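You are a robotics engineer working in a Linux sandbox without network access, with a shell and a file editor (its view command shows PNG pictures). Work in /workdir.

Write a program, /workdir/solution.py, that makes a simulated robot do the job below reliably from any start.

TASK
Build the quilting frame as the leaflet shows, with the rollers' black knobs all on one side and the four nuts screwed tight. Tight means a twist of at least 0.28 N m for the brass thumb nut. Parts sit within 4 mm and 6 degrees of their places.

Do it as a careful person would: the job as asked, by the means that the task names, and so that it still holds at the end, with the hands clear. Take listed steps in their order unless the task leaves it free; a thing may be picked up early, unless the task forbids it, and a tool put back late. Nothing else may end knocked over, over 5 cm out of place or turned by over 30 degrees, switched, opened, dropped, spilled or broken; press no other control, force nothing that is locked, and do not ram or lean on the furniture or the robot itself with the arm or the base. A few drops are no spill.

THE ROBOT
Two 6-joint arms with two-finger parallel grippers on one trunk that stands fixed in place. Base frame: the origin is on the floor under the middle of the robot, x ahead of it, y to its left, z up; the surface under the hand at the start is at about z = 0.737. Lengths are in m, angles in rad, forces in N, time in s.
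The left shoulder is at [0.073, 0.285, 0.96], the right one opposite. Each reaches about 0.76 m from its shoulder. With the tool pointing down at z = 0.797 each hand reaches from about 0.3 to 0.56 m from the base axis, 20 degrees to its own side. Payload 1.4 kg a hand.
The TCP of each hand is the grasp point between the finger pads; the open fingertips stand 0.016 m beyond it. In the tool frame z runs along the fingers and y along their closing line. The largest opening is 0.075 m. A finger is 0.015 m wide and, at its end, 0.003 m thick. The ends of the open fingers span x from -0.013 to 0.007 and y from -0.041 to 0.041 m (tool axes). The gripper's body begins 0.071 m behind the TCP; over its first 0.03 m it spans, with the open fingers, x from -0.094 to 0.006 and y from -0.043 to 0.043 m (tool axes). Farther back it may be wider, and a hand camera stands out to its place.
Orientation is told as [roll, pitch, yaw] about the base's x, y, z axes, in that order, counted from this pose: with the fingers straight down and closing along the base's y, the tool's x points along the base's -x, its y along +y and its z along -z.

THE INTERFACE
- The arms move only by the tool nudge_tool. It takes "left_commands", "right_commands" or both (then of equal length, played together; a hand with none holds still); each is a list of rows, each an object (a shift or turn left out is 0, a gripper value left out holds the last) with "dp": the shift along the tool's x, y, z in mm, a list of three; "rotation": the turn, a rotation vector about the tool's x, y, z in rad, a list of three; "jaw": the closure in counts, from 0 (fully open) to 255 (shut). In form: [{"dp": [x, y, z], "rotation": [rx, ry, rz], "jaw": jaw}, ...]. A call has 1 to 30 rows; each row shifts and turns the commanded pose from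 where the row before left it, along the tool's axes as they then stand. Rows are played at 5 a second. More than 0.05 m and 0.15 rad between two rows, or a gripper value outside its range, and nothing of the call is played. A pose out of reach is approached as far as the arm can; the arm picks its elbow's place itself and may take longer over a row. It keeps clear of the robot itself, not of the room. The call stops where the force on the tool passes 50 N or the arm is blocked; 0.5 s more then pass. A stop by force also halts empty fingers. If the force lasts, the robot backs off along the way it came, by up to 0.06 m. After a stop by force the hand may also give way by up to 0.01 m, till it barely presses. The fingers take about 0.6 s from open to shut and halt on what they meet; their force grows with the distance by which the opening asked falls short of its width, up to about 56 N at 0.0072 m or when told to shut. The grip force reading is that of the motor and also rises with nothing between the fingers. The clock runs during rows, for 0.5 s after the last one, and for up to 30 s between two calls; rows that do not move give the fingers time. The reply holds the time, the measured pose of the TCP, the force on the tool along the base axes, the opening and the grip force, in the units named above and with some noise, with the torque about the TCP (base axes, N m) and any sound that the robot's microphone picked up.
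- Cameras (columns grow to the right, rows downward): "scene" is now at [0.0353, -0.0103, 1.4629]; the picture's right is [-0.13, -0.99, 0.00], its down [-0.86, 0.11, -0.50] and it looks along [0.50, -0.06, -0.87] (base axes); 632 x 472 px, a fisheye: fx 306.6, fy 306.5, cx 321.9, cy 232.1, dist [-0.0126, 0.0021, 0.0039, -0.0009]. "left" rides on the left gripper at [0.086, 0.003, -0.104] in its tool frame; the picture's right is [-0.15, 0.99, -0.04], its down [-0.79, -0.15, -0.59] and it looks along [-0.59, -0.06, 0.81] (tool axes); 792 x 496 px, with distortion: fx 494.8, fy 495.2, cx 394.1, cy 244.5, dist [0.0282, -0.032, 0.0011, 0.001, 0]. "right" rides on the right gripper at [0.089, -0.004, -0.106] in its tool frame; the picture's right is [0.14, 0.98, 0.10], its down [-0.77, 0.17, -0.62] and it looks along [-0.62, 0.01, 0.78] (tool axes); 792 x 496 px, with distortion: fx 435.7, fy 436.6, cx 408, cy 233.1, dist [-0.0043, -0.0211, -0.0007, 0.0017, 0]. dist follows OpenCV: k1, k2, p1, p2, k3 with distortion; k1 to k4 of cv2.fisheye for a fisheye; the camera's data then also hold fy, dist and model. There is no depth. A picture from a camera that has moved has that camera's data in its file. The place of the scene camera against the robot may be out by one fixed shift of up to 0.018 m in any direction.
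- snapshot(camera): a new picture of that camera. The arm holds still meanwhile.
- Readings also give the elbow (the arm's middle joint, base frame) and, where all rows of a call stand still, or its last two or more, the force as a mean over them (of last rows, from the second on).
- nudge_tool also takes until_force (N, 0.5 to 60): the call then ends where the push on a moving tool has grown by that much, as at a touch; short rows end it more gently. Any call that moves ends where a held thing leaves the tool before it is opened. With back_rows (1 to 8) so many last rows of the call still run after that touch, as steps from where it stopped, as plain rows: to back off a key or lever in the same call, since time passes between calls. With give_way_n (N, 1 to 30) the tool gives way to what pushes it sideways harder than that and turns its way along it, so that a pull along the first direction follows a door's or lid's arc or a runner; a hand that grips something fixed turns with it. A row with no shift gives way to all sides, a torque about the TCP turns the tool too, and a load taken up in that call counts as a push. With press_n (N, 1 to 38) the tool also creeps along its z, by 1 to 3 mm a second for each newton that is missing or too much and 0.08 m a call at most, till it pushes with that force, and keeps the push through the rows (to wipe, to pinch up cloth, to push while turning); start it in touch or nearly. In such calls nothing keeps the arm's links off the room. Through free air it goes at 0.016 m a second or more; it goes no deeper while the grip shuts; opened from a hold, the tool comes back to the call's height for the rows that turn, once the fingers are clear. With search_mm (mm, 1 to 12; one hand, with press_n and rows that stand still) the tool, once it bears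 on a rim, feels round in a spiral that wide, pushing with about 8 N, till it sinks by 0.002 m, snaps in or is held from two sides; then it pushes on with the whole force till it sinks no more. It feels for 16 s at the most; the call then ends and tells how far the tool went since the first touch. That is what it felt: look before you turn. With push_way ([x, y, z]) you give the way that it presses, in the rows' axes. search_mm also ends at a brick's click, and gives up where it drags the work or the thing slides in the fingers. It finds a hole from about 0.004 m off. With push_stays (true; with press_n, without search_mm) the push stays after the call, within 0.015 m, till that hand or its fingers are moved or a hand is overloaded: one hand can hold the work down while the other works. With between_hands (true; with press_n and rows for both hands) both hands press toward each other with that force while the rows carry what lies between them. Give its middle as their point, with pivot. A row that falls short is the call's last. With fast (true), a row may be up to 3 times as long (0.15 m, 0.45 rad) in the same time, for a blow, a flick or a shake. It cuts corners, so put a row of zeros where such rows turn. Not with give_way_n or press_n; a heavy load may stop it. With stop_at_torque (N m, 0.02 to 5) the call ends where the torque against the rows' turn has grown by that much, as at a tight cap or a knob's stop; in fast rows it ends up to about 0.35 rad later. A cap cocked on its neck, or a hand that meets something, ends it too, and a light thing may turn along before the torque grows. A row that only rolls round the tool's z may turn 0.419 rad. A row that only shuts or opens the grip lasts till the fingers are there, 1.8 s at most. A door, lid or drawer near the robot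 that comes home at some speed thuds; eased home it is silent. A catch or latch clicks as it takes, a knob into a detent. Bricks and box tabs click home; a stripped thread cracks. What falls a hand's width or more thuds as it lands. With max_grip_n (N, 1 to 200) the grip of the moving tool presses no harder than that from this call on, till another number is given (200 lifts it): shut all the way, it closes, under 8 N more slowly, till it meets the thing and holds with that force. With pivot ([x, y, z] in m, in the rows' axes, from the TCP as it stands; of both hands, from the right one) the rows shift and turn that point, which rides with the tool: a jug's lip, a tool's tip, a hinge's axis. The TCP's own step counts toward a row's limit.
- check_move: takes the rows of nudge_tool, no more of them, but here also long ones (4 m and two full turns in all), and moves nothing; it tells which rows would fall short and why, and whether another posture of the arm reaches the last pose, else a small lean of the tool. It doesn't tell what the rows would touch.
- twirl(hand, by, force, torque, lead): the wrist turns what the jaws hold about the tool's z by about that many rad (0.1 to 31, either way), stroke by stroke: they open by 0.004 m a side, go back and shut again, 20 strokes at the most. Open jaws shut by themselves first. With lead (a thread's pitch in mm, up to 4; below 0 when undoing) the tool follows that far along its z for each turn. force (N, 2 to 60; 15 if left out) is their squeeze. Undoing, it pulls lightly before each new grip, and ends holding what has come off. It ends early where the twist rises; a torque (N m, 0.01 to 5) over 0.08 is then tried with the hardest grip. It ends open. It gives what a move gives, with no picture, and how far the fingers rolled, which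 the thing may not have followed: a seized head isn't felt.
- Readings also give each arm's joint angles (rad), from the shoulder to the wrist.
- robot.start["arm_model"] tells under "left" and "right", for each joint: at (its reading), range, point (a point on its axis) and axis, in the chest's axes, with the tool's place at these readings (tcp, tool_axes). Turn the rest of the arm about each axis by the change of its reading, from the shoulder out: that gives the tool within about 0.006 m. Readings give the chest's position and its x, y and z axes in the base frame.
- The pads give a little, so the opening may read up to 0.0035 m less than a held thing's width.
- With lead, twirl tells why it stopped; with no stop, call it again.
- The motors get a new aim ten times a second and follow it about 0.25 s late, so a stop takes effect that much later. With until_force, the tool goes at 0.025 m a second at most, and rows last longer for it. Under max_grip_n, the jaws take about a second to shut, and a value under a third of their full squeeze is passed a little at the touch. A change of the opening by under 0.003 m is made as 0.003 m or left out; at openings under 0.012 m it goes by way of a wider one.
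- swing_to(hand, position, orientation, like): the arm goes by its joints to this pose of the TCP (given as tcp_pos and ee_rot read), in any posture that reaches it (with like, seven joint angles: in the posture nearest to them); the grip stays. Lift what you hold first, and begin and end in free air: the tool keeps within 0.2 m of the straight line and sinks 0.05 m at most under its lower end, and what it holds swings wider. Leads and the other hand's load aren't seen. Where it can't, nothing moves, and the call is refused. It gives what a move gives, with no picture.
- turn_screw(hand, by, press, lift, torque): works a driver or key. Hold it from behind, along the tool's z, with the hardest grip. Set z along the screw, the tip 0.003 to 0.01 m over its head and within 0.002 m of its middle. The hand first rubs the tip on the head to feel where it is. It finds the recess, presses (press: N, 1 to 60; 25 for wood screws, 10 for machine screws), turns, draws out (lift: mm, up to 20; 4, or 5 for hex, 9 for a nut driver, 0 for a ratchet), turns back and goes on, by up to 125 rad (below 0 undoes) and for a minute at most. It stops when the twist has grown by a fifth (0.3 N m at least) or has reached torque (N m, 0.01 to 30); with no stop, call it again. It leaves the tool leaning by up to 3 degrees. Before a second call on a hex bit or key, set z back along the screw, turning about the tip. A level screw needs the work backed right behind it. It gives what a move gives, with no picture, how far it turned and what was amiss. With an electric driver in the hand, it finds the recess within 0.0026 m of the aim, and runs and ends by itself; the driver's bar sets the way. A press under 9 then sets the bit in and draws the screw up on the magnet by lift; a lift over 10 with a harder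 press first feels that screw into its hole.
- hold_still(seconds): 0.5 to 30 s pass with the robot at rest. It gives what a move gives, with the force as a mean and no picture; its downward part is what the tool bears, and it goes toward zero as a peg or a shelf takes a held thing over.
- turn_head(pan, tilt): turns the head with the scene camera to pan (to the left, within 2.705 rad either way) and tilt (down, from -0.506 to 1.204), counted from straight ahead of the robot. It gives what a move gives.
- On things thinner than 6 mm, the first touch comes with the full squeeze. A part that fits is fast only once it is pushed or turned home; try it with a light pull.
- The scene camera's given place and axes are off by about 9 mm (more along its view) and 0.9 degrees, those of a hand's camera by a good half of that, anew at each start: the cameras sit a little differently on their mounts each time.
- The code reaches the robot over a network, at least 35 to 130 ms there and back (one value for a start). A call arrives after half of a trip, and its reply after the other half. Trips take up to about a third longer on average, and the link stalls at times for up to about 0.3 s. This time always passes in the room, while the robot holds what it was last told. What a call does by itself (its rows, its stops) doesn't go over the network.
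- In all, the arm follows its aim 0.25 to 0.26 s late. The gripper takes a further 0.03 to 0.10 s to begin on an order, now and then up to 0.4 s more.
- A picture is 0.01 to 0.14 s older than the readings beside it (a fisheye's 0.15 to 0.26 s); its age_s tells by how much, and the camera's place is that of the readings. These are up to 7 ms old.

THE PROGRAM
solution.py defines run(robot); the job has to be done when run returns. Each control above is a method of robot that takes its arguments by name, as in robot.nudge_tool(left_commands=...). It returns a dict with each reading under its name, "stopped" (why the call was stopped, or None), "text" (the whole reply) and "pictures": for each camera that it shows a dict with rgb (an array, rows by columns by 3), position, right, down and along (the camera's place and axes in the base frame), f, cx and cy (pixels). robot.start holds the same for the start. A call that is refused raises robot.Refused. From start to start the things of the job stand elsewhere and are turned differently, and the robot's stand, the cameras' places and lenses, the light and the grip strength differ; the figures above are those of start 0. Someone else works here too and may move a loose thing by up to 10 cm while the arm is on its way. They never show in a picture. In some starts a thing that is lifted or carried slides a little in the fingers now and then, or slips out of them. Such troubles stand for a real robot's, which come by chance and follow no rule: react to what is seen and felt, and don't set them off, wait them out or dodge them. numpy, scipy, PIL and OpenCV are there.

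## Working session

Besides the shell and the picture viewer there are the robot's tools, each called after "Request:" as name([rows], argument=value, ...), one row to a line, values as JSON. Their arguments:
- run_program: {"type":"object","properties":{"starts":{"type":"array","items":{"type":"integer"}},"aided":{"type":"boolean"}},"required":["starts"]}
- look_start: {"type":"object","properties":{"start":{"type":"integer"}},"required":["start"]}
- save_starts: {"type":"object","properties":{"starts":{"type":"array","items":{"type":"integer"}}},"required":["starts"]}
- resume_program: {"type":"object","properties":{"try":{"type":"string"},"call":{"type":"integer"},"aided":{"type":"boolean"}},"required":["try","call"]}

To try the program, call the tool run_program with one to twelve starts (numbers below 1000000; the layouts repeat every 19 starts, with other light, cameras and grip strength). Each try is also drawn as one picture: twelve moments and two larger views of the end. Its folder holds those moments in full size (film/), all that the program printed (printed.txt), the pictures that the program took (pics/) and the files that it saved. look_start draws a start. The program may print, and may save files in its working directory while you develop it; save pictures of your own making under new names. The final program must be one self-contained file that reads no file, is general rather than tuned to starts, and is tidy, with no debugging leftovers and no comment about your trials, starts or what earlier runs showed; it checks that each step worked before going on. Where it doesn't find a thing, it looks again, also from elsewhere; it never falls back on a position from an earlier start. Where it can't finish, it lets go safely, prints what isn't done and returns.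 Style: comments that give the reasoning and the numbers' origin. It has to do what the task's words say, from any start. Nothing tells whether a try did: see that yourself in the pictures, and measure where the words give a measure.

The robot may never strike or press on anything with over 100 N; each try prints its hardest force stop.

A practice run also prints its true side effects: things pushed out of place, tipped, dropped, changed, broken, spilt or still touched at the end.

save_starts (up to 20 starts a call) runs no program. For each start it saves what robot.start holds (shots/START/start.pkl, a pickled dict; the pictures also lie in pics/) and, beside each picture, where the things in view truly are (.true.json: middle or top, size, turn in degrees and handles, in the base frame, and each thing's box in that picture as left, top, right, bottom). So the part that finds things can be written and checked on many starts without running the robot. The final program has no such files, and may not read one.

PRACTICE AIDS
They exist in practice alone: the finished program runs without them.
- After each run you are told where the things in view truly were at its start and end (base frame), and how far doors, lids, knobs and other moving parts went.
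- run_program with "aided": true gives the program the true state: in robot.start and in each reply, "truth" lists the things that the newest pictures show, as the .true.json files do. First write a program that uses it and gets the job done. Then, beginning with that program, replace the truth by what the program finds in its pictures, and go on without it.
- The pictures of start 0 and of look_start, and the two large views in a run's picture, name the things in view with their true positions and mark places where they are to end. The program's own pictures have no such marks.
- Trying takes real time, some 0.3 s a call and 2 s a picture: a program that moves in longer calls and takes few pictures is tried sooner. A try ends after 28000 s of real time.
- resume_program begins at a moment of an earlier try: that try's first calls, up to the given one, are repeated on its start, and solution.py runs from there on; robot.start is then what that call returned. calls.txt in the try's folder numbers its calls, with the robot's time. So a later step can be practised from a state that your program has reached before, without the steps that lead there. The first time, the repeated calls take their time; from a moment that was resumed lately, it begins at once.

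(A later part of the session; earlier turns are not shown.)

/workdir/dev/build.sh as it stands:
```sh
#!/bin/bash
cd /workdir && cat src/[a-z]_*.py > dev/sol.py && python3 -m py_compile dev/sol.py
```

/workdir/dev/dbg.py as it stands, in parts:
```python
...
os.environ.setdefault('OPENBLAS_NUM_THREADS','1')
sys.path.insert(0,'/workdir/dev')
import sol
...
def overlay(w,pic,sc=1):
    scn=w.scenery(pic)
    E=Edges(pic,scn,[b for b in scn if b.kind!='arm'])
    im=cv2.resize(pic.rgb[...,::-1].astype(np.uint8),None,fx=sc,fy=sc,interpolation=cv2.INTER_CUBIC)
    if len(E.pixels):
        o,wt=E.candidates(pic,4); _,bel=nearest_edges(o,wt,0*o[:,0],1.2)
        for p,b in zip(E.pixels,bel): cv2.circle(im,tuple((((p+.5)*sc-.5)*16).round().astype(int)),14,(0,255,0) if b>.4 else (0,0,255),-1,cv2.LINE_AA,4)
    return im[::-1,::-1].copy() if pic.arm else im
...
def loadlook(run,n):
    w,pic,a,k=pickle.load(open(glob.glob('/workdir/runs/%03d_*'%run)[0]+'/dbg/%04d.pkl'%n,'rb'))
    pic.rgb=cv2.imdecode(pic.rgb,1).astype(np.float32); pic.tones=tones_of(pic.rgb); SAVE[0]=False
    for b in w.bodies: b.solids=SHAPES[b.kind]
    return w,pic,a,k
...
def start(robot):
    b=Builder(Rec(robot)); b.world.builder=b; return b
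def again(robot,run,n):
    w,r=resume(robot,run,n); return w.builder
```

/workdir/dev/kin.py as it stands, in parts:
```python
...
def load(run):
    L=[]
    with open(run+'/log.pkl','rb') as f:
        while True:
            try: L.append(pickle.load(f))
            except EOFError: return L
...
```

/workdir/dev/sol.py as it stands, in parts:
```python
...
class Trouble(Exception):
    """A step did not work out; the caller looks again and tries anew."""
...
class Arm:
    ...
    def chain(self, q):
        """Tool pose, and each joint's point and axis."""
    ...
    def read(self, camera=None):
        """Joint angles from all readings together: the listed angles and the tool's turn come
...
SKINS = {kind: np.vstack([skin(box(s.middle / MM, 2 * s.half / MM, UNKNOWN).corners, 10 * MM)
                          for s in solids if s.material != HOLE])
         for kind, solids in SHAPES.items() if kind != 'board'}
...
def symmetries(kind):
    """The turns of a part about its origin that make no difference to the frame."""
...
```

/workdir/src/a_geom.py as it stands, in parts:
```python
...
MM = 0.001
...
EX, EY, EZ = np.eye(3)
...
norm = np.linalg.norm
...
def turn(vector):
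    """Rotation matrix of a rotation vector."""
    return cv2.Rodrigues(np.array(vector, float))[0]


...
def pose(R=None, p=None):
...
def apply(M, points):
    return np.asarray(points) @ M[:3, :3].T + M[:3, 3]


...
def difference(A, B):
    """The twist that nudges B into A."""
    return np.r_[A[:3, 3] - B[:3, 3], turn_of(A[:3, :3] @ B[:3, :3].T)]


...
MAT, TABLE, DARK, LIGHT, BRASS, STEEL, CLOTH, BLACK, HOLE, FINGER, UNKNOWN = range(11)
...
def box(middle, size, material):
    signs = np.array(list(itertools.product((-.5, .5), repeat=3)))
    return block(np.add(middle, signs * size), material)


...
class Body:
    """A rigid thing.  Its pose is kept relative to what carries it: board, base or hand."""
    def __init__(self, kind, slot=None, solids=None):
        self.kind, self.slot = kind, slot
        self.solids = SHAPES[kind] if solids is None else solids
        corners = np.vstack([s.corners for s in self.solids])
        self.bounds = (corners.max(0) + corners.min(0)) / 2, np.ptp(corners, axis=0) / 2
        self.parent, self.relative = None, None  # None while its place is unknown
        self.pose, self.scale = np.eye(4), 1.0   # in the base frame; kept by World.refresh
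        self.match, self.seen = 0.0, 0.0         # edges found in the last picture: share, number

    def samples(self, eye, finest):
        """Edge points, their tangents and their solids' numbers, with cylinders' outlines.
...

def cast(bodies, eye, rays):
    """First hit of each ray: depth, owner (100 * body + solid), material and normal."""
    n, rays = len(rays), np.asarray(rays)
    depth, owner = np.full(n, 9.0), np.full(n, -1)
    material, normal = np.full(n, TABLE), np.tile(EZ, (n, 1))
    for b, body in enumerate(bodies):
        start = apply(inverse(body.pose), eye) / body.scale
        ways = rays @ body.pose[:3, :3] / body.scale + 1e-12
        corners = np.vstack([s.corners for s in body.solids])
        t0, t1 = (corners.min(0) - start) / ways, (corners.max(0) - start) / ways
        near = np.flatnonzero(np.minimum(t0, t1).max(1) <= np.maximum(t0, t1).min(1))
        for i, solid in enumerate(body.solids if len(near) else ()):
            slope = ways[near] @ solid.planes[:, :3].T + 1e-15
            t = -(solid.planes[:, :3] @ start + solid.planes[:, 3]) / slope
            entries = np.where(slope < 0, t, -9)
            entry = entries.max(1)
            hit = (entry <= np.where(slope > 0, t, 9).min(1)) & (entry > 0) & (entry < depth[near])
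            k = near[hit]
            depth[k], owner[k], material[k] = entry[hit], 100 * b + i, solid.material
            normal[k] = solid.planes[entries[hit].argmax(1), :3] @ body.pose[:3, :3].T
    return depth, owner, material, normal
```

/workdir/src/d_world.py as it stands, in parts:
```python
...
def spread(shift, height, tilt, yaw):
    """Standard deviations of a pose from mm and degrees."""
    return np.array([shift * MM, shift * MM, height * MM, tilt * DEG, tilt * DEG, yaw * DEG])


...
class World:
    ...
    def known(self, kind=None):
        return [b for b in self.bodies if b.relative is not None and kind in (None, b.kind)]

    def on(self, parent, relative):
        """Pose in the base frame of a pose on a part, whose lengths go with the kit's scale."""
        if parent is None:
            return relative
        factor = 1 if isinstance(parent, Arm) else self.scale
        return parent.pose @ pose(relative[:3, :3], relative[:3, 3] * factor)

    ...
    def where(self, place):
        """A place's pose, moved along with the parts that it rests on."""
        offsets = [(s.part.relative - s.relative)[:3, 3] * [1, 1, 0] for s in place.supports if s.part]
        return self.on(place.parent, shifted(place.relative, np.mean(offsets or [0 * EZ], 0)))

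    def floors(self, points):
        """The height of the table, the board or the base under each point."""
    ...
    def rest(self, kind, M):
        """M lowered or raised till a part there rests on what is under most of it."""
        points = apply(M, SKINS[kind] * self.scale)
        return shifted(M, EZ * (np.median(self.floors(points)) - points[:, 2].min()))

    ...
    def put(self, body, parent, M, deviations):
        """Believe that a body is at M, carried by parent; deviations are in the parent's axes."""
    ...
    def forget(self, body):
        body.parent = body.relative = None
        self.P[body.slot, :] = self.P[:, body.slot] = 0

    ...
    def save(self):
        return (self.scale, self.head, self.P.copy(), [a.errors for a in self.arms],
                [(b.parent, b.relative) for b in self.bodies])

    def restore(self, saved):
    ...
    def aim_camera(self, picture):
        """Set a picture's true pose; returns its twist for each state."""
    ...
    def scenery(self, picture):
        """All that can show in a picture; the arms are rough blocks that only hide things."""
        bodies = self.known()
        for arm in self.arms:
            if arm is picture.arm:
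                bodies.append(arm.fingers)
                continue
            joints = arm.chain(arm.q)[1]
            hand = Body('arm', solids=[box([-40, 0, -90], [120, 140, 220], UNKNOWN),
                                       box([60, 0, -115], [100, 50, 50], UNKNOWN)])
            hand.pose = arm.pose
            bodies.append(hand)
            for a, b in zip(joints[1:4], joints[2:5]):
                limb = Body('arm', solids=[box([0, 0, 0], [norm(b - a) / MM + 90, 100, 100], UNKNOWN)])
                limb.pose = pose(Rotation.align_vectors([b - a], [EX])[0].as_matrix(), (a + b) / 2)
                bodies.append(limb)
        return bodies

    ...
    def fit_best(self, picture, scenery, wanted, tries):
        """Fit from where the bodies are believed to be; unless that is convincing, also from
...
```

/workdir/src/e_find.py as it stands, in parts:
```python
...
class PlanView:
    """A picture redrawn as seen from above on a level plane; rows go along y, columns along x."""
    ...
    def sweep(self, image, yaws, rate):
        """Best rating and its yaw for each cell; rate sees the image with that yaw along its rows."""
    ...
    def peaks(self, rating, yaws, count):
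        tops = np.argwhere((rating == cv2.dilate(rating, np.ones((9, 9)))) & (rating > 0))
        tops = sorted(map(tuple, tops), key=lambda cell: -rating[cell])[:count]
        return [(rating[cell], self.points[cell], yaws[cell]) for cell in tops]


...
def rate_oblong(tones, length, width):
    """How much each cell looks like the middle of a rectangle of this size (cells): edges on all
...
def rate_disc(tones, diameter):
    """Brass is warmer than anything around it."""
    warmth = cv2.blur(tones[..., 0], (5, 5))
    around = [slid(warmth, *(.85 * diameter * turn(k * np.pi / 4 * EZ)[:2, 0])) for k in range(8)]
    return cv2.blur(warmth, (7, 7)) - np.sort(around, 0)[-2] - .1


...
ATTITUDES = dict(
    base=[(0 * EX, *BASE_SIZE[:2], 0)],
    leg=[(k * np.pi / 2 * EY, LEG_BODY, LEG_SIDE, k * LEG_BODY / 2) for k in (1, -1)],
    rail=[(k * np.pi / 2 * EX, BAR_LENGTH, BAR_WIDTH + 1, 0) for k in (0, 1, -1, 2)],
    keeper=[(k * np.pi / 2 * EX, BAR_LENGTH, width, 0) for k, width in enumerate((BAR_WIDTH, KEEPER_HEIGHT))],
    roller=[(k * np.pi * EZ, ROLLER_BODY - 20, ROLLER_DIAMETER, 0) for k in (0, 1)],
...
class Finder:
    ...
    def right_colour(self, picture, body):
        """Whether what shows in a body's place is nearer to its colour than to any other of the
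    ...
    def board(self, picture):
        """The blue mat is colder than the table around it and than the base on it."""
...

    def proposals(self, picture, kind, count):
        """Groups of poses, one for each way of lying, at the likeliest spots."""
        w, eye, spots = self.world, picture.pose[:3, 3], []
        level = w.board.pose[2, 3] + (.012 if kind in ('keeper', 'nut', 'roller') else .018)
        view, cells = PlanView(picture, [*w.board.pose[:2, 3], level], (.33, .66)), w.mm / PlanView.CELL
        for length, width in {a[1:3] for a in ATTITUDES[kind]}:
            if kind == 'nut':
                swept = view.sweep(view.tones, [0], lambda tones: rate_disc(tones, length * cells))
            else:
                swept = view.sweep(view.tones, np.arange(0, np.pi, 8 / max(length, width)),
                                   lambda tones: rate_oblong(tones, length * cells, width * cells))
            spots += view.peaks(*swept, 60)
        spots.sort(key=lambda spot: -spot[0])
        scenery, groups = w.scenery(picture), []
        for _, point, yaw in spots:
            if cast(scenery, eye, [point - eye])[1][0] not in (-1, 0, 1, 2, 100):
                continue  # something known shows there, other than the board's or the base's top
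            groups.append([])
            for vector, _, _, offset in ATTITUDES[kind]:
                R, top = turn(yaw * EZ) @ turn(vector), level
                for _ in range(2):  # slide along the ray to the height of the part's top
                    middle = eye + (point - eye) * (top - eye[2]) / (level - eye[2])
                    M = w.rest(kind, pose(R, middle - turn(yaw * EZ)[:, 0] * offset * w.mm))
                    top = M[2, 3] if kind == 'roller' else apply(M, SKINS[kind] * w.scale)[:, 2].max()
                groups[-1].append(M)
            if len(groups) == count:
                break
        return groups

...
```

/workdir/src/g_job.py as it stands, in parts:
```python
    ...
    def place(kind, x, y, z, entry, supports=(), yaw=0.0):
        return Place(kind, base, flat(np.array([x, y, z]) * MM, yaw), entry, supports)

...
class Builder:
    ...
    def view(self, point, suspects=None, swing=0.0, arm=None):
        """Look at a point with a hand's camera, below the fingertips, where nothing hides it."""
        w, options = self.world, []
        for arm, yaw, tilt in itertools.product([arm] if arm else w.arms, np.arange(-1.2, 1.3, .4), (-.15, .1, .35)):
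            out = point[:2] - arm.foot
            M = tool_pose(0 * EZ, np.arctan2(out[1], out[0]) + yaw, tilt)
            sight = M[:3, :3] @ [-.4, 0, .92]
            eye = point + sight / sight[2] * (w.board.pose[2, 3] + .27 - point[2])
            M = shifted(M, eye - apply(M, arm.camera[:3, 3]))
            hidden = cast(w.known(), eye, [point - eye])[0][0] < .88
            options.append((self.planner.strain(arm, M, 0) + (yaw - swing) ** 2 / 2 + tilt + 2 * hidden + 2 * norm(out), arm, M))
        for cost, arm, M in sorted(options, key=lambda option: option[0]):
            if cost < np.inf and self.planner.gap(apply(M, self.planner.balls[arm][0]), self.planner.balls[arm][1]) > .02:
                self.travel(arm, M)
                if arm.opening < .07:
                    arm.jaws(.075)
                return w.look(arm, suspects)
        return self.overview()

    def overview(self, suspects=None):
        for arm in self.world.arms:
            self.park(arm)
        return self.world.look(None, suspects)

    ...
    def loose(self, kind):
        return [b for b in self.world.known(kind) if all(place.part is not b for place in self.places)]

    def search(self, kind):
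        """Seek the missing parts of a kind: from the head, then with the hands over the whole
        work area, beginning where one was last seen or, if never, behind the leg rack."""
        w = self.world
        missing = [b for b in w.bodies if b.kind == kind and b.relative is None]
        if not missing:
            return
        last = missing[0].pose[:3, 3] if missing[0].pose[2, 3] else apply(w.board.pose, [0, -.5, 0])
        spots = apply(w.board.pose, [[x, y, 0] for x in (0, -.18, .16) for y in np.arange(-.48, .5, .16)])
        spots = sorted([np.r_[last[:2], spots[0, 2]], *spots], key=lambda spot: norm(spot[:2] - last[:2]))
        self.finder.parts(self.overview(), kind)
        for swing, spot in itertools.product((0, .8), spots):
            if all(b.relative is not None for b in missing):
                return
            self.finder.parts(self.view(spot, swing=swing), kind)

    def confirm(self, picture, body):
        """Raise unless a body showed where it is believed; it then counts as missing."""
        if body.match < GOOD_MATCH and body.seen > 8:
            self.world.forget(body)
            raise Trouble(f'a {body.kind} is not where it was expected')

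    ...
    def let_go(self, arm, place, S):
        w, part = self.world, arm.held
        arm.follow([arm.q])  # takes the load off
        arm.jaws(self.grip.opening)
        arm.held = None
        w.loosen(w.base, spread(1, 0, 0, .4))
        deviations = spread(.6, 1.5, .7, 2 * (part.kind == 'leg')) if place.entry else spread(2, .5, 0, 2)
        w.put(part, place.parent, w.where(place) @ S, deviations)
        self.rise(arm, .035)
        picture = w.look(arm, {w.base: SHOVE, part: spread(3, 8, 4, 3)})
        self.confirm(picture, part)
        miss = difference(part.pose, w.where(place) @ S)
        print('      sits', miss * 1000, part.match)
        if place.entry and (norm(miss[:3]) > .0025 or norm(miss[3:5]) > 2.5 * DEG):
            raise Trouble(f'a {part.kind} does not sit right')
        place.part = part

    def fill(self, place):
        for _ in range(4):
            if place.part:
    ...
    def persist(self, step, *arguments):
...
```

```bash
cd /workdir && cat > dev/stats.py <<'EOF'
import json,glob,numpy as np
for lay in range(19):
  for s in range(lay,60,19):
    T={}
    for f in glob.glob('/workdir/shots/%d/pics/*.true.json'%s):
        j=json.load(open(f)); j=j if isinstance(j,list) else j['things']
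        for t in j: T[(t['name'],tuple(t['centre']))]=t
    o='%2d %2d'%(lay,s)
    T=list(T.values())
    for nm in ('project board','notched rail','keeper bar'):
        for t in T:
            if t['name']==nm: o+=' %s(%d,%d y%d t%d)'%(nm[0].upper(),t['centre'][0]*1000,t['centre'][1]*1000,t['yaw'],t['tilt'])
    o+=' rol'+str([int(t['yaw']) for t in T if t['name']=='quilt roller'])+' nut'+str([t['tilt'] for t in T if t['name']=='brass thumb nut'])+' leg'+str(max([t['tilt'] for t in T if t['name']=='frame leg']+[0]))
    o+=' s%.3f'%([t['size'][0] for t in T if t['name']=='quilt roller'][0]/.302)
    print(o)
EOF
python3 dev/stats.py
```

```text
 0  0 P(372,-5 y-94 t0) N(416,180 y169 t0) N(461,-455 y6 t0) K(396,-304 y173 t0) K(214,-274 y89 t0) rol[-4, -4, -4] nut[0, 0, 0, 0] leg0 s0.950
 0 19 P(372,-5 y-94 t0) N(416,180 y169 t0) N(461,-455 y6 t0) K(396,-304 y173 t0) K(214,-274 y89 t0) rol[-4, -4, -4] nut[0, 0, 0, 0] leg0 s0.950
 0 38 P(372,-5 y-94 t0) N(416,180 y169 t0) N(461,-455 y6 t0) K(396,-304 y173 t0) K(214,-274 y89 t0) rol[-4, -4, -4] nut[0, 0, 0, 0] leg0 s0.950
 0 57 P(372,-5 y-94 t0) N(416,180 y169 t0) N(461,-455 y6 t0) K(396,-304 y173 t0) K(214,-274 y89 t0) rol[-4, -4, -4] nut[0, 0, 0, 0] leg0 s0.950
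 1  1 N(477,266 y170 t0) N(722,-290 y90 t0) K(448,-197 y174 t0) K(496,-295 y176 t0) rol[1, 1, 1] nut[0, 0, 0, 0] leg0 s0.977
 1 20 N(477,266 y170 t0) N(722,-290 y90 t0) K(448,-197 y174 t0) K(496,-295 y176 t0) rol[1, 1, 1] nut[0, 0, 0, 0] leg0 s0.977
 1 39 N(477,266 y170 t0) N(722,-290 y90 t0) K(448,-197 y174 t0) K(496,-295 y176 t0) rol[1, 1, 1] nut[0, 0, 0, 0] leg0 s0.977
 1 58 P(539,46 y-89 t0) N(477,266 y170 t0) N(722,-290 y90 t0) K(448,-197 y174 t0) K(496,-295 y176 t0) rol[1, 1, 1] nut[0, 0, 0, 0] leg0 s0.977
 2  2 P(485,57 y-94 t0) N(505,249 y178 t0) N(596,-142 y170 t0) K(496,-196 y-168 t0) K(461,-261 y167 t0) rol[-4, -4, -4] nut[0, 0, 0, 0] leg0 s0.957
 2 21 P(485,57 y-94 t0) N(505,249 y178 t0) N(596,-142 y170 t0) K(496,-196 y-168 t0) K(461,-261 y167 t0) rol[-4, -4, -4] nut[0, 0, 0, 0] leg0 s0.957
 2 40 P(485,57 y-94 t0) N(505,249 y178 t0) N(596,-142 y170 t0) K(496,-196 y-168 t0) K(461,-261 y167 t0) rol[-4, -4, -4] nut[0, 0, 0, 0] leg0 s0.957
 2 59 P(485,57 y-94 t0) N(505,249 y178 t0) N(596,-142 y170 t0) K(496,-196 y-168 t0) K(461,-261 y167 t0) rol[-4, -4, -4] nut[0, 0, 0, 0] leg0 s0.957
 3  3 P(472,57 y-93 t0) N(489,268 y178 t0) N(476,-129 y-6 t0) K(412,-180 y170 t0) K(408,-247 y-167 t0) rol[-3, -3, -3] nut[0, 0, 0, 0] leg0 s0.957
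 3 22 P(472,57 y-93 t0) N(489,268 y178 t0) N(476,-129 y-6 t0) K(412,-180 y170 t0) K(408,-247 y-167 t0) rol[-3, -3, -3] nut[0, 0, 0, 0] leg0 s0.957
 3 41 P(472,57 y-93 t0) N(489,268 y178 t0) N(476,-129 y-6 t0) K(412,-180 y170 t0) K(408,-247 y-167 t0) rol[-3, -3, -3] nut[0, 0, 0, 0] leg0 s0.957
 4  4 N(527,178 y-165 t0) N(708,-39 y-84 t0) K(451,-298 y174 t0) K(625,-319 y14 t0) rol[5, 5, 5] nut[0, 0, 0, 0] leg0 s0.937
 4 23 N(527,178 y-165 t0) N(704,-38 y-86 t0) K(451,-298 y174 t0) K(625,-319 y14 t0) rol[5, 5, 5] nut[0, 0, 0, 0] leg0 s0.937
 4 42 P(541,-12 y-85 t0) N(527,178 y-165 t0) N(706,-37 y-83 t0) K(451,-298 y174 t0) K(625,-319 y14 t0) rol[5, 5, 5] nut[0, 0, 0, 0] leg0 s0.937
 5  5 N(345,43 y92 t90) N(446,-225 y-16 t0) K(503,-325 y0 t0) K(509,-377 y-173 t0) rol[-5, -5, -5] nut[0, 0, 0, 0] leg0 s0.964
 5 24 N(341,43 y93 t90) N(446,-225 y-16 t0) K(503,-325 y0 t0) K(509,-377 y-173 t0) rol[-5, -5, -5] nut[0, 0, 0, 0] leg0 s0.964
 5 43 P(523,-43 y-95 t0) N(349,43 y93 t90) N(446,-225 y-16 t0) K(503,-325 y0 t0) K(509,-377 y-173 t0) rol[-5, -5, -5] nut[0, 0, 0, 0] leg0 s0.964
 6  6 P(483,57 y-90 t0) N(477,259 y-178 t0) N(316,26 y-92 t0) K(518,-179 y-172 t0) K(493,-274 y-180 t0) rol[0, 0, 0] nut[0, 0, 0, 0] leg0 s0.964
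 6 25 P(483,57 y-90 t0) N(477,259 y-178 t0) N(311,25 y-96 t0) K(518,-179 y-172 t0) K(493,-274 y-180 t0) rol[0, 0, 0] nut[0, 0, 0, 0] leg0 s0.964
 6 44 P(483,57 y-90 t0) N(477,259 y-178 t0) N(309,25 y-93 t0) K(518,-179 y-172 t0) K(493,-274 y-180 t0) rol[0, 0, 0] nut[0, 0, 0, 0] leg0 s0.964
 7  7 P(461,98 y-92 t0) N(461,294 y177 t0) N(484,-96 y167 t0) K(457,-167 y-169 t0) K(469,-226 y-180 t0) rol[-2, -2, -2] nut[0, 0, 0, 0] leg0 s0.934
 7 26 P(461,98 y-92 t0) N(461,294 y177 t0) N(484,-96 y167 t0) K(457,-167 y-169 t0) K(469,-226 y-180 t0) rol[-2, -2] nut[0, 0, 0, 0] leg0 s0.934
 7 45 P(461,98 y-92 t0) N(461,294 y177 t0) N(484,-96 y167 t0) K(457,-167 y-169 t0) K(469,-226 y-180 t0) rol[-2, -2, -2] nut[0, 0, 0, 0] leg0 s0.934
 8  8 N(518,173 y175 t0) N(534,-476 y-10 t90) K(507,-294 y152 t0) K(443,-337 y-12 t0) rol[-2, -2, -2] nut[0, 0, 0, 0] leg0 s0.970
 8 27 P(503,-24 y-92 t0) N(518,173 y175 t0) N(534,-481 y-10 t90) K(507,-294 y152 t0) K(443,-337 y-12 t0) rol[-2, -2, -2] nut[0, 0, 0, 0] leg0 s0.970
 8 46 P(503,-24 y-92 t0) N(518,173 y175 t0) N(535,-477 y-10 t90) K(507,-294 y152 t0) K(443,-337 y-12 t0) rol[-2, -2, -2] nut[0, 0, 0, 0] leg0 s0.970
 9  9 P(507,94 y-93 t0) N(389,323 y-11 t0) N(506,-120 y-16 t0) K(585,-190 y20 t0) K(575,-335 y176 t90) rol[-3, -3, -3] nut[0, 0, 0, 0] leg0 s0.947
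 9 28 P(507,94 y-93 t0) N(389,323 y-11 t0) N(506,-120 y-16 t0) K(585,-190 y20 t0) K(575,-331 y176 t90) rol[-3, -3, -3] nut[0, 0, 0, 0] leg0 s0.947
 9 47 P(507,94 y-93 t0) N(389,323 y-11 t0) N(506,-120 y-16 t0) K(585,-190 y20 t0) K(575,-330 y176 t90) rol[-3, -3, -3] nut[0, 0, 0, 0] leg0 s0.947
10 10 P(538,127 y-87 t0) N(533,332 y180 t0) N(718,-185 y97 t0) K(575,-123 y179 t0) K(556,-158 y180 t0) rol[3, 3, 3] nut[0, 0, 0, 0] leg0 s0.934
10 29 P(538,127 y-87 t0) N(533,332 y180 t0) N(718,-185 y97 t0) K(575,-123 y179 t0) K(556,-158 y180 t0) rol[3, 3, 3] nut[0, 0, 0, 0] leg0 s0.934
10 48 N(533,332 y180 t0) N(718,-185 y97 t0) K(575,-123 y179 t0) K(556,-158 y180 t0) rol[3, 3, 3] nut[0, 0, 0, 0] leg0 s0.934
11 11 P(476,-14 y-93 t0) N(494,202 y172 t0) N(461,-223 y171 t0) K(310,-295 y87 t0) K(529,-317 y-144 t0) rol[-3, -3, -3] nut[0, 0, 0, 0] leg0 s0.997
11 30 P(476,-14 y-93 t0) N(494,202 y172 t0) N(461,-223 y171 t0) K(310,-295 y87 t0) K(529,-317 y-144 t0) rol[-3, -3, -3] nut[0, 0, 0, 0] leg0 s0.997
11 49 N(494,202 y172 t0) N(461,-223 y171 t0) K(310,-295 y87 t0) K(529,-317 y-144 t0) rol[-3, -3, -3] nut[0, 0, 0, 0] leg0 s0.997
12 12 N(510,267 y-177 t0) N(584,-134 y170 t0) K(552,-214 y-2 t0) K(516,-260 y-14 t0) rol[2, 2, 2] nut[0, 0, 0, 0] leg0 s0.950
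12 31 N(510,267 y-177 t0) N(584,-134 y170 t0) K(552,-214 y-2 t0) K(516,-260 y-14 t0) rol[2, 2, 2] nut[0, 0, 0, 0] leg0 s0.950
12 50 N(510,267 y-177 t0) N(584,-134 y170 t0) K(552,-214 y-2 t0) K(516,-260 y-14 t0) rol[2, 2, 2] nut[0, 0, 0, 0] leg0 s0.950
13 13 P(484,136 y-89 t0) N(498,354 y-170 t0) N(334,-94 y100 t0) K(492,-120 y-178 t0) K(483,-176 y169 t0) rol[1, 1, 1] nut[0, 0, 0, 0] leg0 s0.990
13 32 P(484,136 y-89 t0) N(498,354 y-170 t0) N(334,-94 y100 t0) K(492,-120 y-178 t0) K(483,-176 y169 t0) rol[1, 1, 1] nut[0, 0, 0, 0] leg0 s0.990
13 51 P(484,136 y-89 t0) N(498,354 y-170 t0) N(334,-94 y100 t0) K(492,-120 y-178 t0) K(483,-176 y169 t0) rol[1, 1, 1] nut[0, 0, 0, 0] leg0 s0.990
14 14 N(519,239 y175 t0) N(491,-156 y170 t0) K(410,-201 y0 t0) K(593,-248 y-2 t0) rol[-3, -3, -3] nut[0, 0, 0, 0] leg0 s0.944
14 33 P(492,27 y-93 t0) N(519,239 y175 t0) N(491,-156 y170 t0) K(410,-201 y0 t0) K(593,-248 y-2 t0) rol[-3, -3, -3] nut[0, 0, 0, 0] leg0 s0.944
14 52 N(519,239 y175 t0) N(491,-156 y170 t0) K(410,-201 y0 t0) K(593,-248 y-2 t0) rol[-3, -3, -3] nut[0, 0, 0, 0] leg0 s0.944
15 15 N(469,352 y-2 t0) N(433,-79 y8 t0) K(552,-128 y178 t0) K(528,-200 y-174 t0) rol[-1, -1, -1] nut[0, 0, 0, 0] leg0 s0.957
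15 34 N(469,352 y-2 t0) N(433,-79 y8 t0) K(552,-128 y178 t0) K(528,-200 y-174 t0) rol[-1, -1, -1] nut[0, 0, 0, 0] leg0 s0.957
15 53 N(469,352 y-2 t0) N(433,-79 y8 t0) K(552,-128 y178 t0) K(528,-200 y-174 t0) rol[-1, -1, -1] nut[0, 0, 0, 0] leg0 s0.957
16 16 P(398,104 y-88 t0) N(406,311 y-7 t0) N(224,63 y103 t13) K(288,-138 y87 t0) K(466,-191 y31 t0) rol[2, 2, 2] nut[0, 0, 0, 0] leg0 s0.983
16 35 P(398,104 y-88 t0) N(406,311 y-7 t0) N(224,63 y103 t13) K(288,-138 y87 t0) K(466,-191 y31 t0) rol[2, 2, 2] nut[0, 0, 0, 0] leg0 s0.983
16 54 P(398,104 y-88 t0) N(406,311 y-7 t0) N(224,63 y104 t13) K(288,-138 y87 t0) K(466,-191 y31 t0) rol[2, 2, 2] nut[0, 0, 0, 0] leg0 s0.983
17 17 N(409,230 y15 t0) N(504,-180 y-176 t0) K(553,-224 y-176 t0) K(547,-277 y177 t0) rol[4, 4, 4] nut[0, 0, 0, 0] leg0 s0.993
17 36 P(490,26 y-86 t0) N(409,230 y15 t0) N(504,-180 y-176 t0) K(553,-224 y-176 t0) K(547,-277 y177 t0) rol[4, 4, 4] nut[0, 0, 0, 0] leg0 s0.993
17 55 P(490,26 y-86 t0) N(409,230 y15 t0) N(504,-180 y-176 t0) K(553,-224 y-176 t0) K(547,-277 y177 t0) rol[4, 4, 4] nut[0, 0, 0, 0] leg0 s0.993
18 18 P(403,43 y-96 t0) N(430,256 y169 t0) N(409,-164 y168 t0) K(485,-235 y174 t0) K(382,-278 y-14 t0) rol[-6, -6, -6] nut[0, 0, 0, 0] leg0 s0.927
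18 37 P(403,43 y-96 t0) N(430,256 y169 t0) N(409,-164 y168 t0) K(485,-235 y174 t0) K(382,-278 y-14 t0) rol[-6, -6, -6] nut[0, 0, 0, 0] leg0 s0.927
18 56 P(403,43 y-96 t0) N(430,256 y169 t0) N(409,-164 y168 t0) K(485,-235 y174 t0) K(382,-278 y-14 t0) rol[-6, -6, -6] nut[0, 0, 0, 0] leg0 s0.927
```

```bash
cd /workdir && cat dev/mont.py && d=runs/012_start3/dbg && python3 dev/mont.py pics/a.png 2 1 $d/0212.jpg $d/0220.jpg $d/0229.jpg $d/0239.jpg
```

```text
import sys,cv2,numpy as np
# usage: mont.py out cols scale files...
out,cols,sc=sys.argv[1],int(sys.argv[2]),float(sys.argv[3])
ims=[]
for f in sys.argv[4:]:
    i=cv2.imread(f)
    if i is None: print('missing',f); continue
    if ('left' in f or 'right' in f) and 'film' not in f: i=i[::-1,::-1].copy()
    i=cv2.resize(i,None,fx=sc,fy=sc,interpolation=cv2.INTER_CUBIC if sc>1 else cv2.INTER_AREA)
    cv2.putText(i,f.split('/')[-1][:-4],(3,14),0,0.45,(0,255,255),1)
    ims.append(i)
H=max(i.shape[0] for i in ims);W=max(i.shape[1] for i in ims)
ims=[cv2.copyMakeBorder(i,0,H-i.shape[0],0,W-i.shape[1],0) for i in ims]
while len(ims)%cols: ims.append(np.zeros_like(ims[0]))
cv2.imwrite(out,np.vstack([np.hstack(ims[k:k+cols]) for k in range(0,len(ims),cols)]))
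```

View /workdir/pics/a.png

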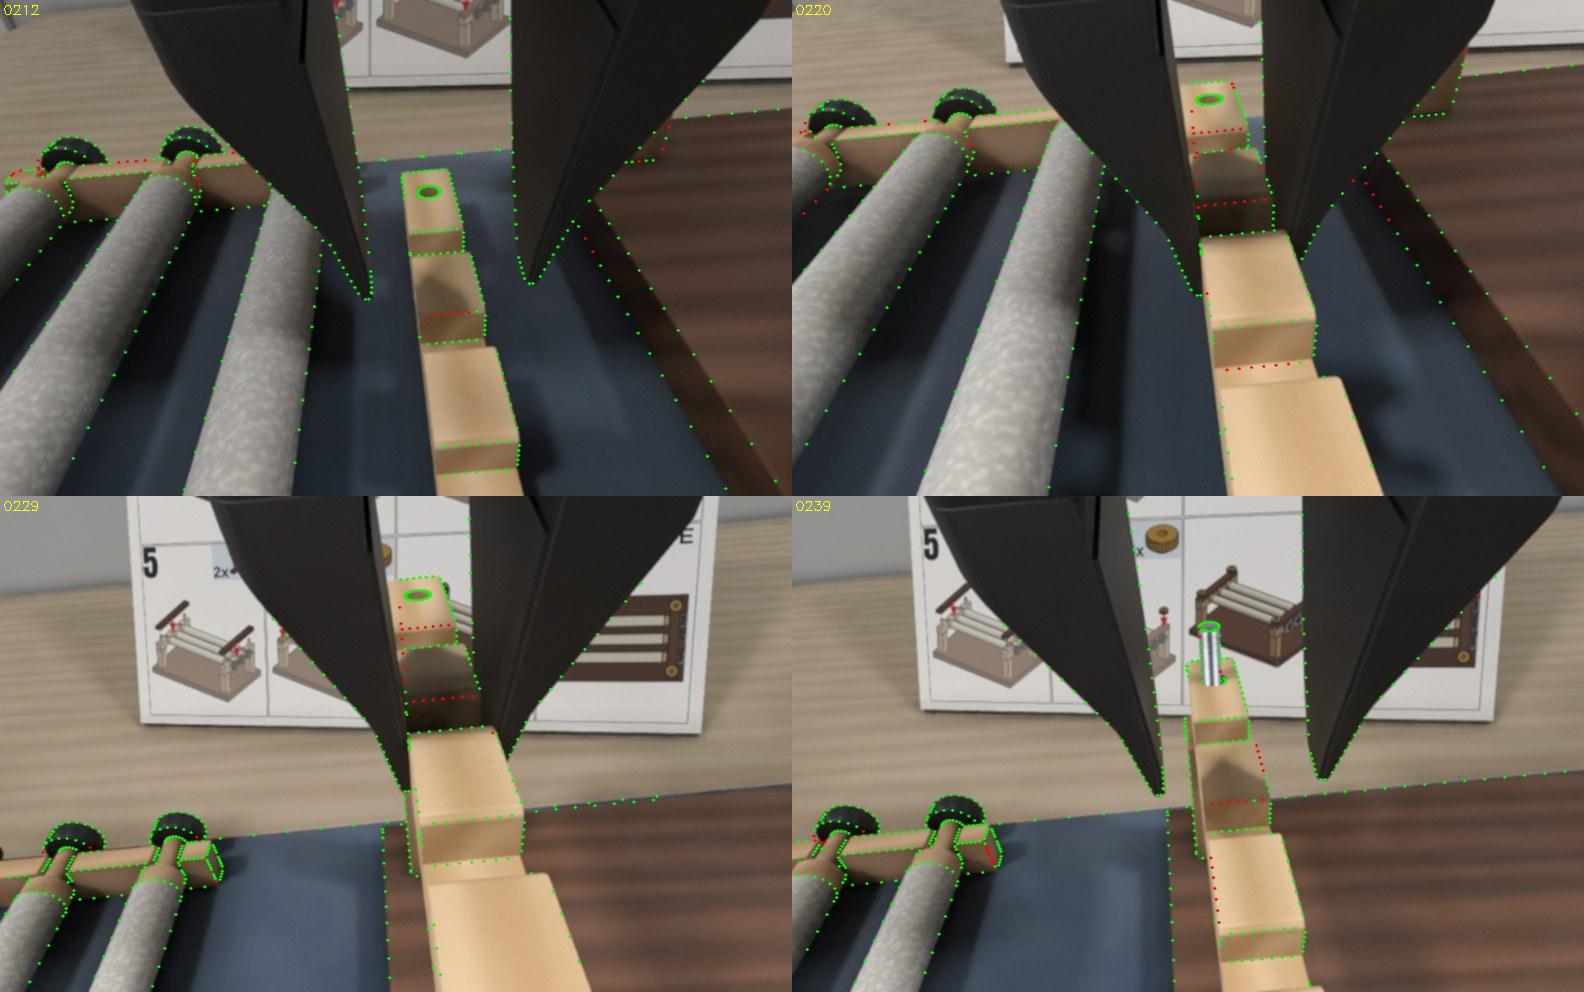

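```bash
cd /workdir && cat > /tmp/ed.py <<'EOF'
import re
def sub(f,a,b,n=1):
    p='/workdir/src/'+f; s=open(p).read()
    assert s.count(a)>=1,(f,a)
    assert n!=1 or s.count(a)==1,(f,a,s.count(a))
    open(p,'w').write(s.replace(a,b))
def between(f,a,b,new):
    p='/workdir/src/'+f; s=open(p).read()
    i=s.index(a); j=s.index(b,i) if b else len(s)
    open(p,'w').write(s[:i]+new+s[j:])
EOF
cp /tmp/ed.py dev/ed.py; cd dev; cat > /tmp/e1.py <<'EOF'
import sys; sys.path.insert(0,'/workdir/dev')
from ed import *
sub('a_geom.py',"""        self.match, self.seen = 0.0, 0.0         # edges found in the last picture: share, number
""","""        self.match, self.seen = 0.0, 0.0         # edges found in the last picture: share, number
        self.rough = False                       # found by the head camera alone
""")
sub('a_geom.py',"""def cast(bodies, eye, rays):""","""DECK = Body('robot', solids=[box([0, 0, 822], [330, 880, 56], UNKNOWN)])  # the plate under the arms


def cast(bodies, eye, rays):""")
sub('d_world.py',"""        bodies = self.known()
        for arm in self.arms:
            if arm is picture.arm:""","""        bodies = self.known() + [DECK]
        for arm in self.arms:
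            if arm is picture.arm:""")
sub('d_world.py',"Body('arm',","Body('robot',",2)
sub('d_world.py',"""                                       box([60, 0, -115]""","""                                         box([60, 0, -115]""")
between('e_find.py',"    def proposals(self",None,'''    def proposals(self, picture, kind):
        """Spots and yaws at which something shaped like a part shows, the likeliest first."""
        w, eye, spots = self.world, picture.pose[:3, 3], []
        level = w.board.pose[2, 3] + (.012 if kind in ('keeper', 'nut', 'roller') else .018)
        view, cells = PlanView(picture, [*w.board.pose[:2, 3], level], (.33, .66)), w.mm / PlanView.CELL
        for length, width in {a[1:3] for a in ATTITUDES[kind]}:
            if kind == 'nut':
                swept = view.sweep(view.tones, [0], lambda tones: rate_disc(tones, length * cells))
            else:
                swept = view.sweep(view.tones, np.arange(0, np.pi, 8 / max(length, width)),
                                   lambda tones: rate_oblong(tones, length * cells, width * cells))
            spots += view.peaks(*swept, 60)
        for _, point, yaw in sorted(spots, key=lambda spot: -spot[0]):
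            # Nothing known may show there, other than the board's or the base's top.
            if cast(w.scenery(picture), eye, [point - eye])[1][0] in (-1, 0, 1, 2, 100):
                yield point, yaw

    def attitudes(self, picture, kind, point, yaw):
        """For each way of lying, the pose of a part whose top shows at a point."""
        w, eye, poses = self.world, picture.pose[:3, 3], []
        for vector, _, _, offset in ATTITUDES[kind]:
            R, top = turn(yaw * EZ) @ turn(vector), point[2]
            for _ in range(2):  # slide along the ray to the height of the part's top
                middle = eye + (point - eye) * (top - eye[2]) / (point[2] - eye[2])
                M = w.rest(kind, pose(R, middle - turn(yaw * EZ)[:, 0] * offset * w.mm))
                top = M[2, 3] if kind == 'roller' else apply(M, SKINS[kind] * w.scale)[:, 2].max()
            poses.append(M)
        return poses

    def choose(self, picture, body, poses, deviations, needed, tries=2):
        """Put a body at the one of these poses that explains most edges, if any matches well
        enough.  The first pose is the usual one, and has a head start."""
        w = self.world
        before, best = w.save(), (0, w.save())
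        for i, M in enumerate(poses):
            w.restore(before)
            w.put(body, w.board, M, deviations)
            match = w.fit_best(picture, w.scenery(picture), [body], tries)
            if not self.right_colour(picture, body):
                break
            score = (match - .5) * np.sqrt(body.seen) * (1 if i else 1.15)
            if match > needed and body.seen > 12 and score > best[0]:
                best = score, w.save()
        w.restore(best[1])
        w.aim_camera(picture)
        body.rough = picture.arm is None
        return body.relative is not None

    def parts(self, picture, kind, hints=()):
        """Seek all missing parts of a kind in one picture; hints are spots to try first."""
        w = self.world
        spots = itertools.chain(hints, self.proposals(picture, kind))
        for _ in range(len(w.missing(kind)) + 4):
            spot = next(spots, None) if w.missing(kind) else None
            if spot is None:
                return
            poses = self.attitudes(picture, kind, *spot)
            if all(norm(b.pose[:3, 3] - poses[0][:3, 3]) > .02 for b in w.known(kind)):
                # A part that lies across the rim of the board or the base may lean.
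                leans = np.ptp(w.floors(apply(poses[0], SKINS[kind] * w.scale))) > MM
                deviations = spread(4, .5 + 3 * leans, 6 * leans, 0 if kind == 'nut' else 2)
                self.choose(picture, w.missing(kind)[0], poses, deviations, .62, 2 + 3 * leans)


''')
sub('d_world.py',"""    def on(self, parent, relative):""","""    def missing(self, kind):
        return [b for b in self.bodies if b.relative is None and b.kind == kind]

    def on(self, parent, relative):""")
between('g_job.py',"    def search(self, kind):","    def confirm(",'''    def inspect(self, part):
        """The head camera is too coarse to be trusted: see from near that a part is there, and
        on which face it lies."""
        w = self.world
        points = apply(part.pose, SKINS[part.kind] * w.scale)
        top = np.r_[part.pose[:2, 3], points[:, 2].max()]
        along = part.pose[:2, 2 if part.kind == 'leg' else 0]
        picture = self.view(top)
        w.forget(part)
        self.finder.parts(picture, part.kind, [(top, np.arctan2(along[1], along[0]))])

    def search(self, kind):
        """Seek the missing parts of a kind from the head.  If none is at hand then, go over the
        work area with the hands, beginning where one was last seen or else behind the leg rack."""
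        w = self.world
        last = next((b.pose[:2, 3] for b in w.missing(kind) if b.pose[2, 3]), apply(w.board.pose, [0, -.5, 0])[:2])
        if w.missing(kind):
            self.finder.parts(self.overview(), kind)
        for part in [b for b in self.loose(kind) if b.rough]:
            self.inspect(part)
        spots = apply(w.board.pose, [[x, y, 0] for x in (0, -.18, .16) for y in np.arange(-.48, .5, .16)])
        spots = sorted([np.r_[last, spots[0, 2]], *spots], key=lambda spot: norm(spot[:2] - last))
        for swing, spot in itertools.product((0, .8), spots):
            if self.loose(kind):
                return
            self.finder.parts(self.view(spot, swing=swing), kind)

''')
sub('g_job.py',"cast(w.known(), eye, [point - eye])","cast(w.known() + [DECK], eye, [point - eye])")
sub('g_job.py',"""            raise Trouble(f'a {part.kind} does not sit right')
        place.part = part
""","""            raise Trouble(f'a {part.kind} does not sit right')
        if place.entry:  # its seat now tells its pose better than a picture does
            w.put(part, place.parent, w.where(place) @ S, spread(.35, .1, .05, 2 * (part.kind == 'leg')))
        place.part = part
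""")
EOF
python3 /tmp/e1.py && ./build.sh && sed -i "s/b.kind!='arm'/b.kind not in ('arm','robot')/; s/for b in w.bodies: b.solids=SHAPES\[b.kind\]/for b in w.bodies: b.solids=SHAPES[b.kind]; b.__dict__.setdefault('rough',False)/" dbg.py && cat > ../solution.py <<'EOF'
import sys; sys.path.insert(0,'/workdir/dev')
from dbg import *
def run(robot):
    b=again(robot,12,239); w=b.world
    b.places[4].part=w.bodies[7]
    for p in b.places[:5]:
        S=min(symmetries(p.kind),key=lambda S:norm(difference(p.part.pose,w.where(p)@S)))
        w.put(p.part,w.base,w.where(p)@S,spread(.35,.1,.05,2*(p.kind=='leg')))
    for k in ('rail','keeper','nut'):
        for x in b.loose(k): x.rough=True
    for p in b.places[:12]: b.persist(b.fill,p)
EOF
```

```text
(no output)
```

Request:
resume_program(try="012_start3", call=239, aided=true)

```text
start 3: the program ran to its end; ended at 948 s after 253 calls; force stops 0; side effects: none; picture: runs/015_start3/film.png
truly, at the start (base frame, m): frame leg middle [0.354, -0.316, 0.827], turned 87.0 degrees; frame leg middle [0.421, -0.319, 0.827], turned 87.0 degrees; frame leg middle [0.488, -0.322, 0.827], turned 87.0 degrees; frame leg middle [0.555, -0.325, 0.827], turned -91.0 degrees; notched rail middle [0.489, 0.268, 0.77], turned 178.0 degrees; notched rail middle [0.476, -0.129, 0.77], turned -6.0 degrees; quilt roller middle [0.489, 0.436, 0.776], turned -3.0 degrees; quilt roller middle [0.487, 0.379, 0.776], turned -3.0 degrees; quilt roller middle [0.484, 0.321, 0.776], turned -3.0 degrees; keeper bar middle [0.412, -0.18, 0.765], turned 170.0 degrees; keeper bar middle [0.408, -0.247, 0.765], turned -167.0 degrees; brass thumb nut middle [0.366, 0.174, 0.765], turned -20.0 degrees; brass thumb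 nut middle [0.339, 0.086, 0.765], turned -105.0 degrees; brass thumb nut middle [0.334, 0.03, 0.765], turned 4.0 degrees; brass thumb nut middle [0.349, -0.056, 0.765], turned -39.0 degrees; project board middle [0.472, 0.057, 0.765], turned -93.0 degrees
truly, at the end (base frame, m): frame leg middle [0.583, 0.178, 0.827], turned 178.0 degrees; frame leg middle [0.44, 0.185, 0.827], turned -92.0 degrees; frame leg middle [0.572, -0.074, 0.827], turned 88.0 degrees; frame leg middle [0.428, -0.068, 0.827], turned -3.0 degrees; notched rail middle [0.511, 0.181, 0.856], turned 177.0 degrees; notched rail middle [0.499, -0.071, 0.856], turned -2.0 degrees; quilt roller middle [0.465, 0.051, 0.861], turned -93.0 degrees; quilt roller middle [0.505, 0.049, 0.861], turned -93.0 degrees; quilt roller middle [0.546, 0.049, 0.861], turned -93.0 degrees; keeper bar middle [0.51, 0.181, 0.874], turned 178.0 degrees; keeper bar middle [0.501, -0.071, 0.874], turned 177.0 degrees; brass thumb nut middle [0.583, 0.178, 0.895], turned 23.0 degrees; brass thumb nut middle [0.34, 0.086, 0.765], turned -105.0 degrees; brass thumb nut middle [0.334, 0.03, 0.765], turned 4.0 degrees; brass thumb nut middle [0.349, -0.056, 0.765], turned -39.0 degrees; frame base middle [0.506, 0.055, 0.768], turned -93.0 degrees
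0.8mm 0.05deg s=0.9572 f=0.00 (1.5s)  leg2:0.64/9 leg3:0.61/24 leg4:0.35/12
  look #413 right cam 1.2mm 0.13deg s=0.9572 f=0.83 (0.2s)  kee12:0.48/47[-1.3 -1.1 -0.2][-0.  -0.  -0.4]
TAKE keeper 10 right True 15.000000000213843 0.01914350632022332
  look #417 right cam 0.5mm 0.11deg s=0.9571 f=0.81 (0.1s) 
  look #419 right cam 0.3mm 0.04deg s=0.9571 f=0.79 (0.1s) 
  look #425 right cam 0.4mm 0.08deg s=0.9571 f=0.81 (0.1s)  leg4:0.62/12 kee12:0.77/84 ERR[ 0.  -0.4 -0.3] tilt 1/0.7
  look #427 right cam 1.0mm 0.16deg s=0.9571 f=0.81 (0.7s)  kee12:0.74/75 ERR[ 0.2  0.2 -0.4] tilt 1/0.4
  look #429 right cam 0.4mm 0.05deg s=0.9571 f=0.82 (0.7s)  kee12:0.75/75 ERR[-0.5 -0.6  0.4] tilt 0/0.5
  look #434 right cam 0.3mm 0.05deg s=0.9571 f=0.81 (0.7s)  kee12:0.75/75 ERR[-0.6 -0.7  0.2] tilt 0/0.5
  look #439 right cam 0.5mm 0.09deg s=0.9571 f=0.79 (0.7s)  kee12:0.75/76 ERR[-0.5 -0.5  0.1] tilt 0/0.1
      lower 14.1 12.3
      lower 1.3 1.5
      lower -3.0 1.3
  look #444 right cam 0.8mm 0.20deg s=0.9571 f=0.82 (1.2s)  leg4:0.51/18 kee12:0.82/38 ERR[-0.5  0.1  0. ] tilt 1/0.3
      seen 1.3
      wiggled -0.5
  look #449 right cam 0.6mm 0.18deg s=0.9571 f=0.88 (0.2s)  leg4:0.60/17
      sits [ 0.  -0.6  0.5  0.7 -1.7  0. ] 0.7877020098081179
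  look #454 left cam 1.3mm 0.07deg s=0.9571 f=0.77 (0.2s) 
  look #458 right cam 1.5mm 0.18deg s=0.9571 f=0.84 (0.3s) 
  look #461 left cam 0.7mm 0.14deg s=0.9571 f=0.81 (0.1s) 
  look #463 left cam 1.2mm 0.08deg s=0.9571 f=0.79 (0.2s) 
TAKE nut 11 left True 30.000000000099238 0.02584046581440657
  look #468 left cam 0.7mm 0.48deg s=0.9570 f=0.85 (0.2s) 
  look #470 left cam 0.5mm 0.07deg s=0.9571 f=0.86 (0.8s)  leg3:0.62/10
  look #477 left cam 0.2mm 0.17deg s=0.9571 f=0.83 (0.9s)  bas1:0.61/40 nut13:0.82/44 ERR[-0.2  0.4 -0.8] tilt 1/0.6
  look #479 left cam 1.0mm 0.56deg s=0.9572 f=0.77 (1.9s)  leg2:0.56/19 rai7:0.31/17 nut13:0.76/50 ERR[-0.6  0.2  0.1] tilt 0/1.0
  look #481 left cam 1.4mm 0.19deg s=0.9572 f=0.79 (0.5s)  rai7:0.54/20 nut13:0.80/48 ERR[-0.   0.3  0.5] tilt 0/0.5
  look #485 left cam 0.4mm 0.06deg s=0.9573 f=0.81 (0.5s)  rai7:0.49/19 nut13:0.79/49 ERR[ 0.   0.  -0.4] tilt 0/0.7
      lower -2.2 2.0
  look #487 left cam 1.1mm 0.18deg s=0.9573 f=0.79 (0.1s)  rai7:0.59/23 nut13:0.84/50 ERR[-0.2  1.3  0.5] tilt 0/0.9
      seen 2.3
      wiggled 1.4
  look #492 left cam 0.8mm 0.33deg s=0.9572 f=0.86 (0.5s)  nut13:0.75/53[0.5 0.6 1.5][ 0.2  0.2 -0. ]
      sits [ 0.5  0.5  1.4  3.1  2.9 -0. ] 0.7465337001294176
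```

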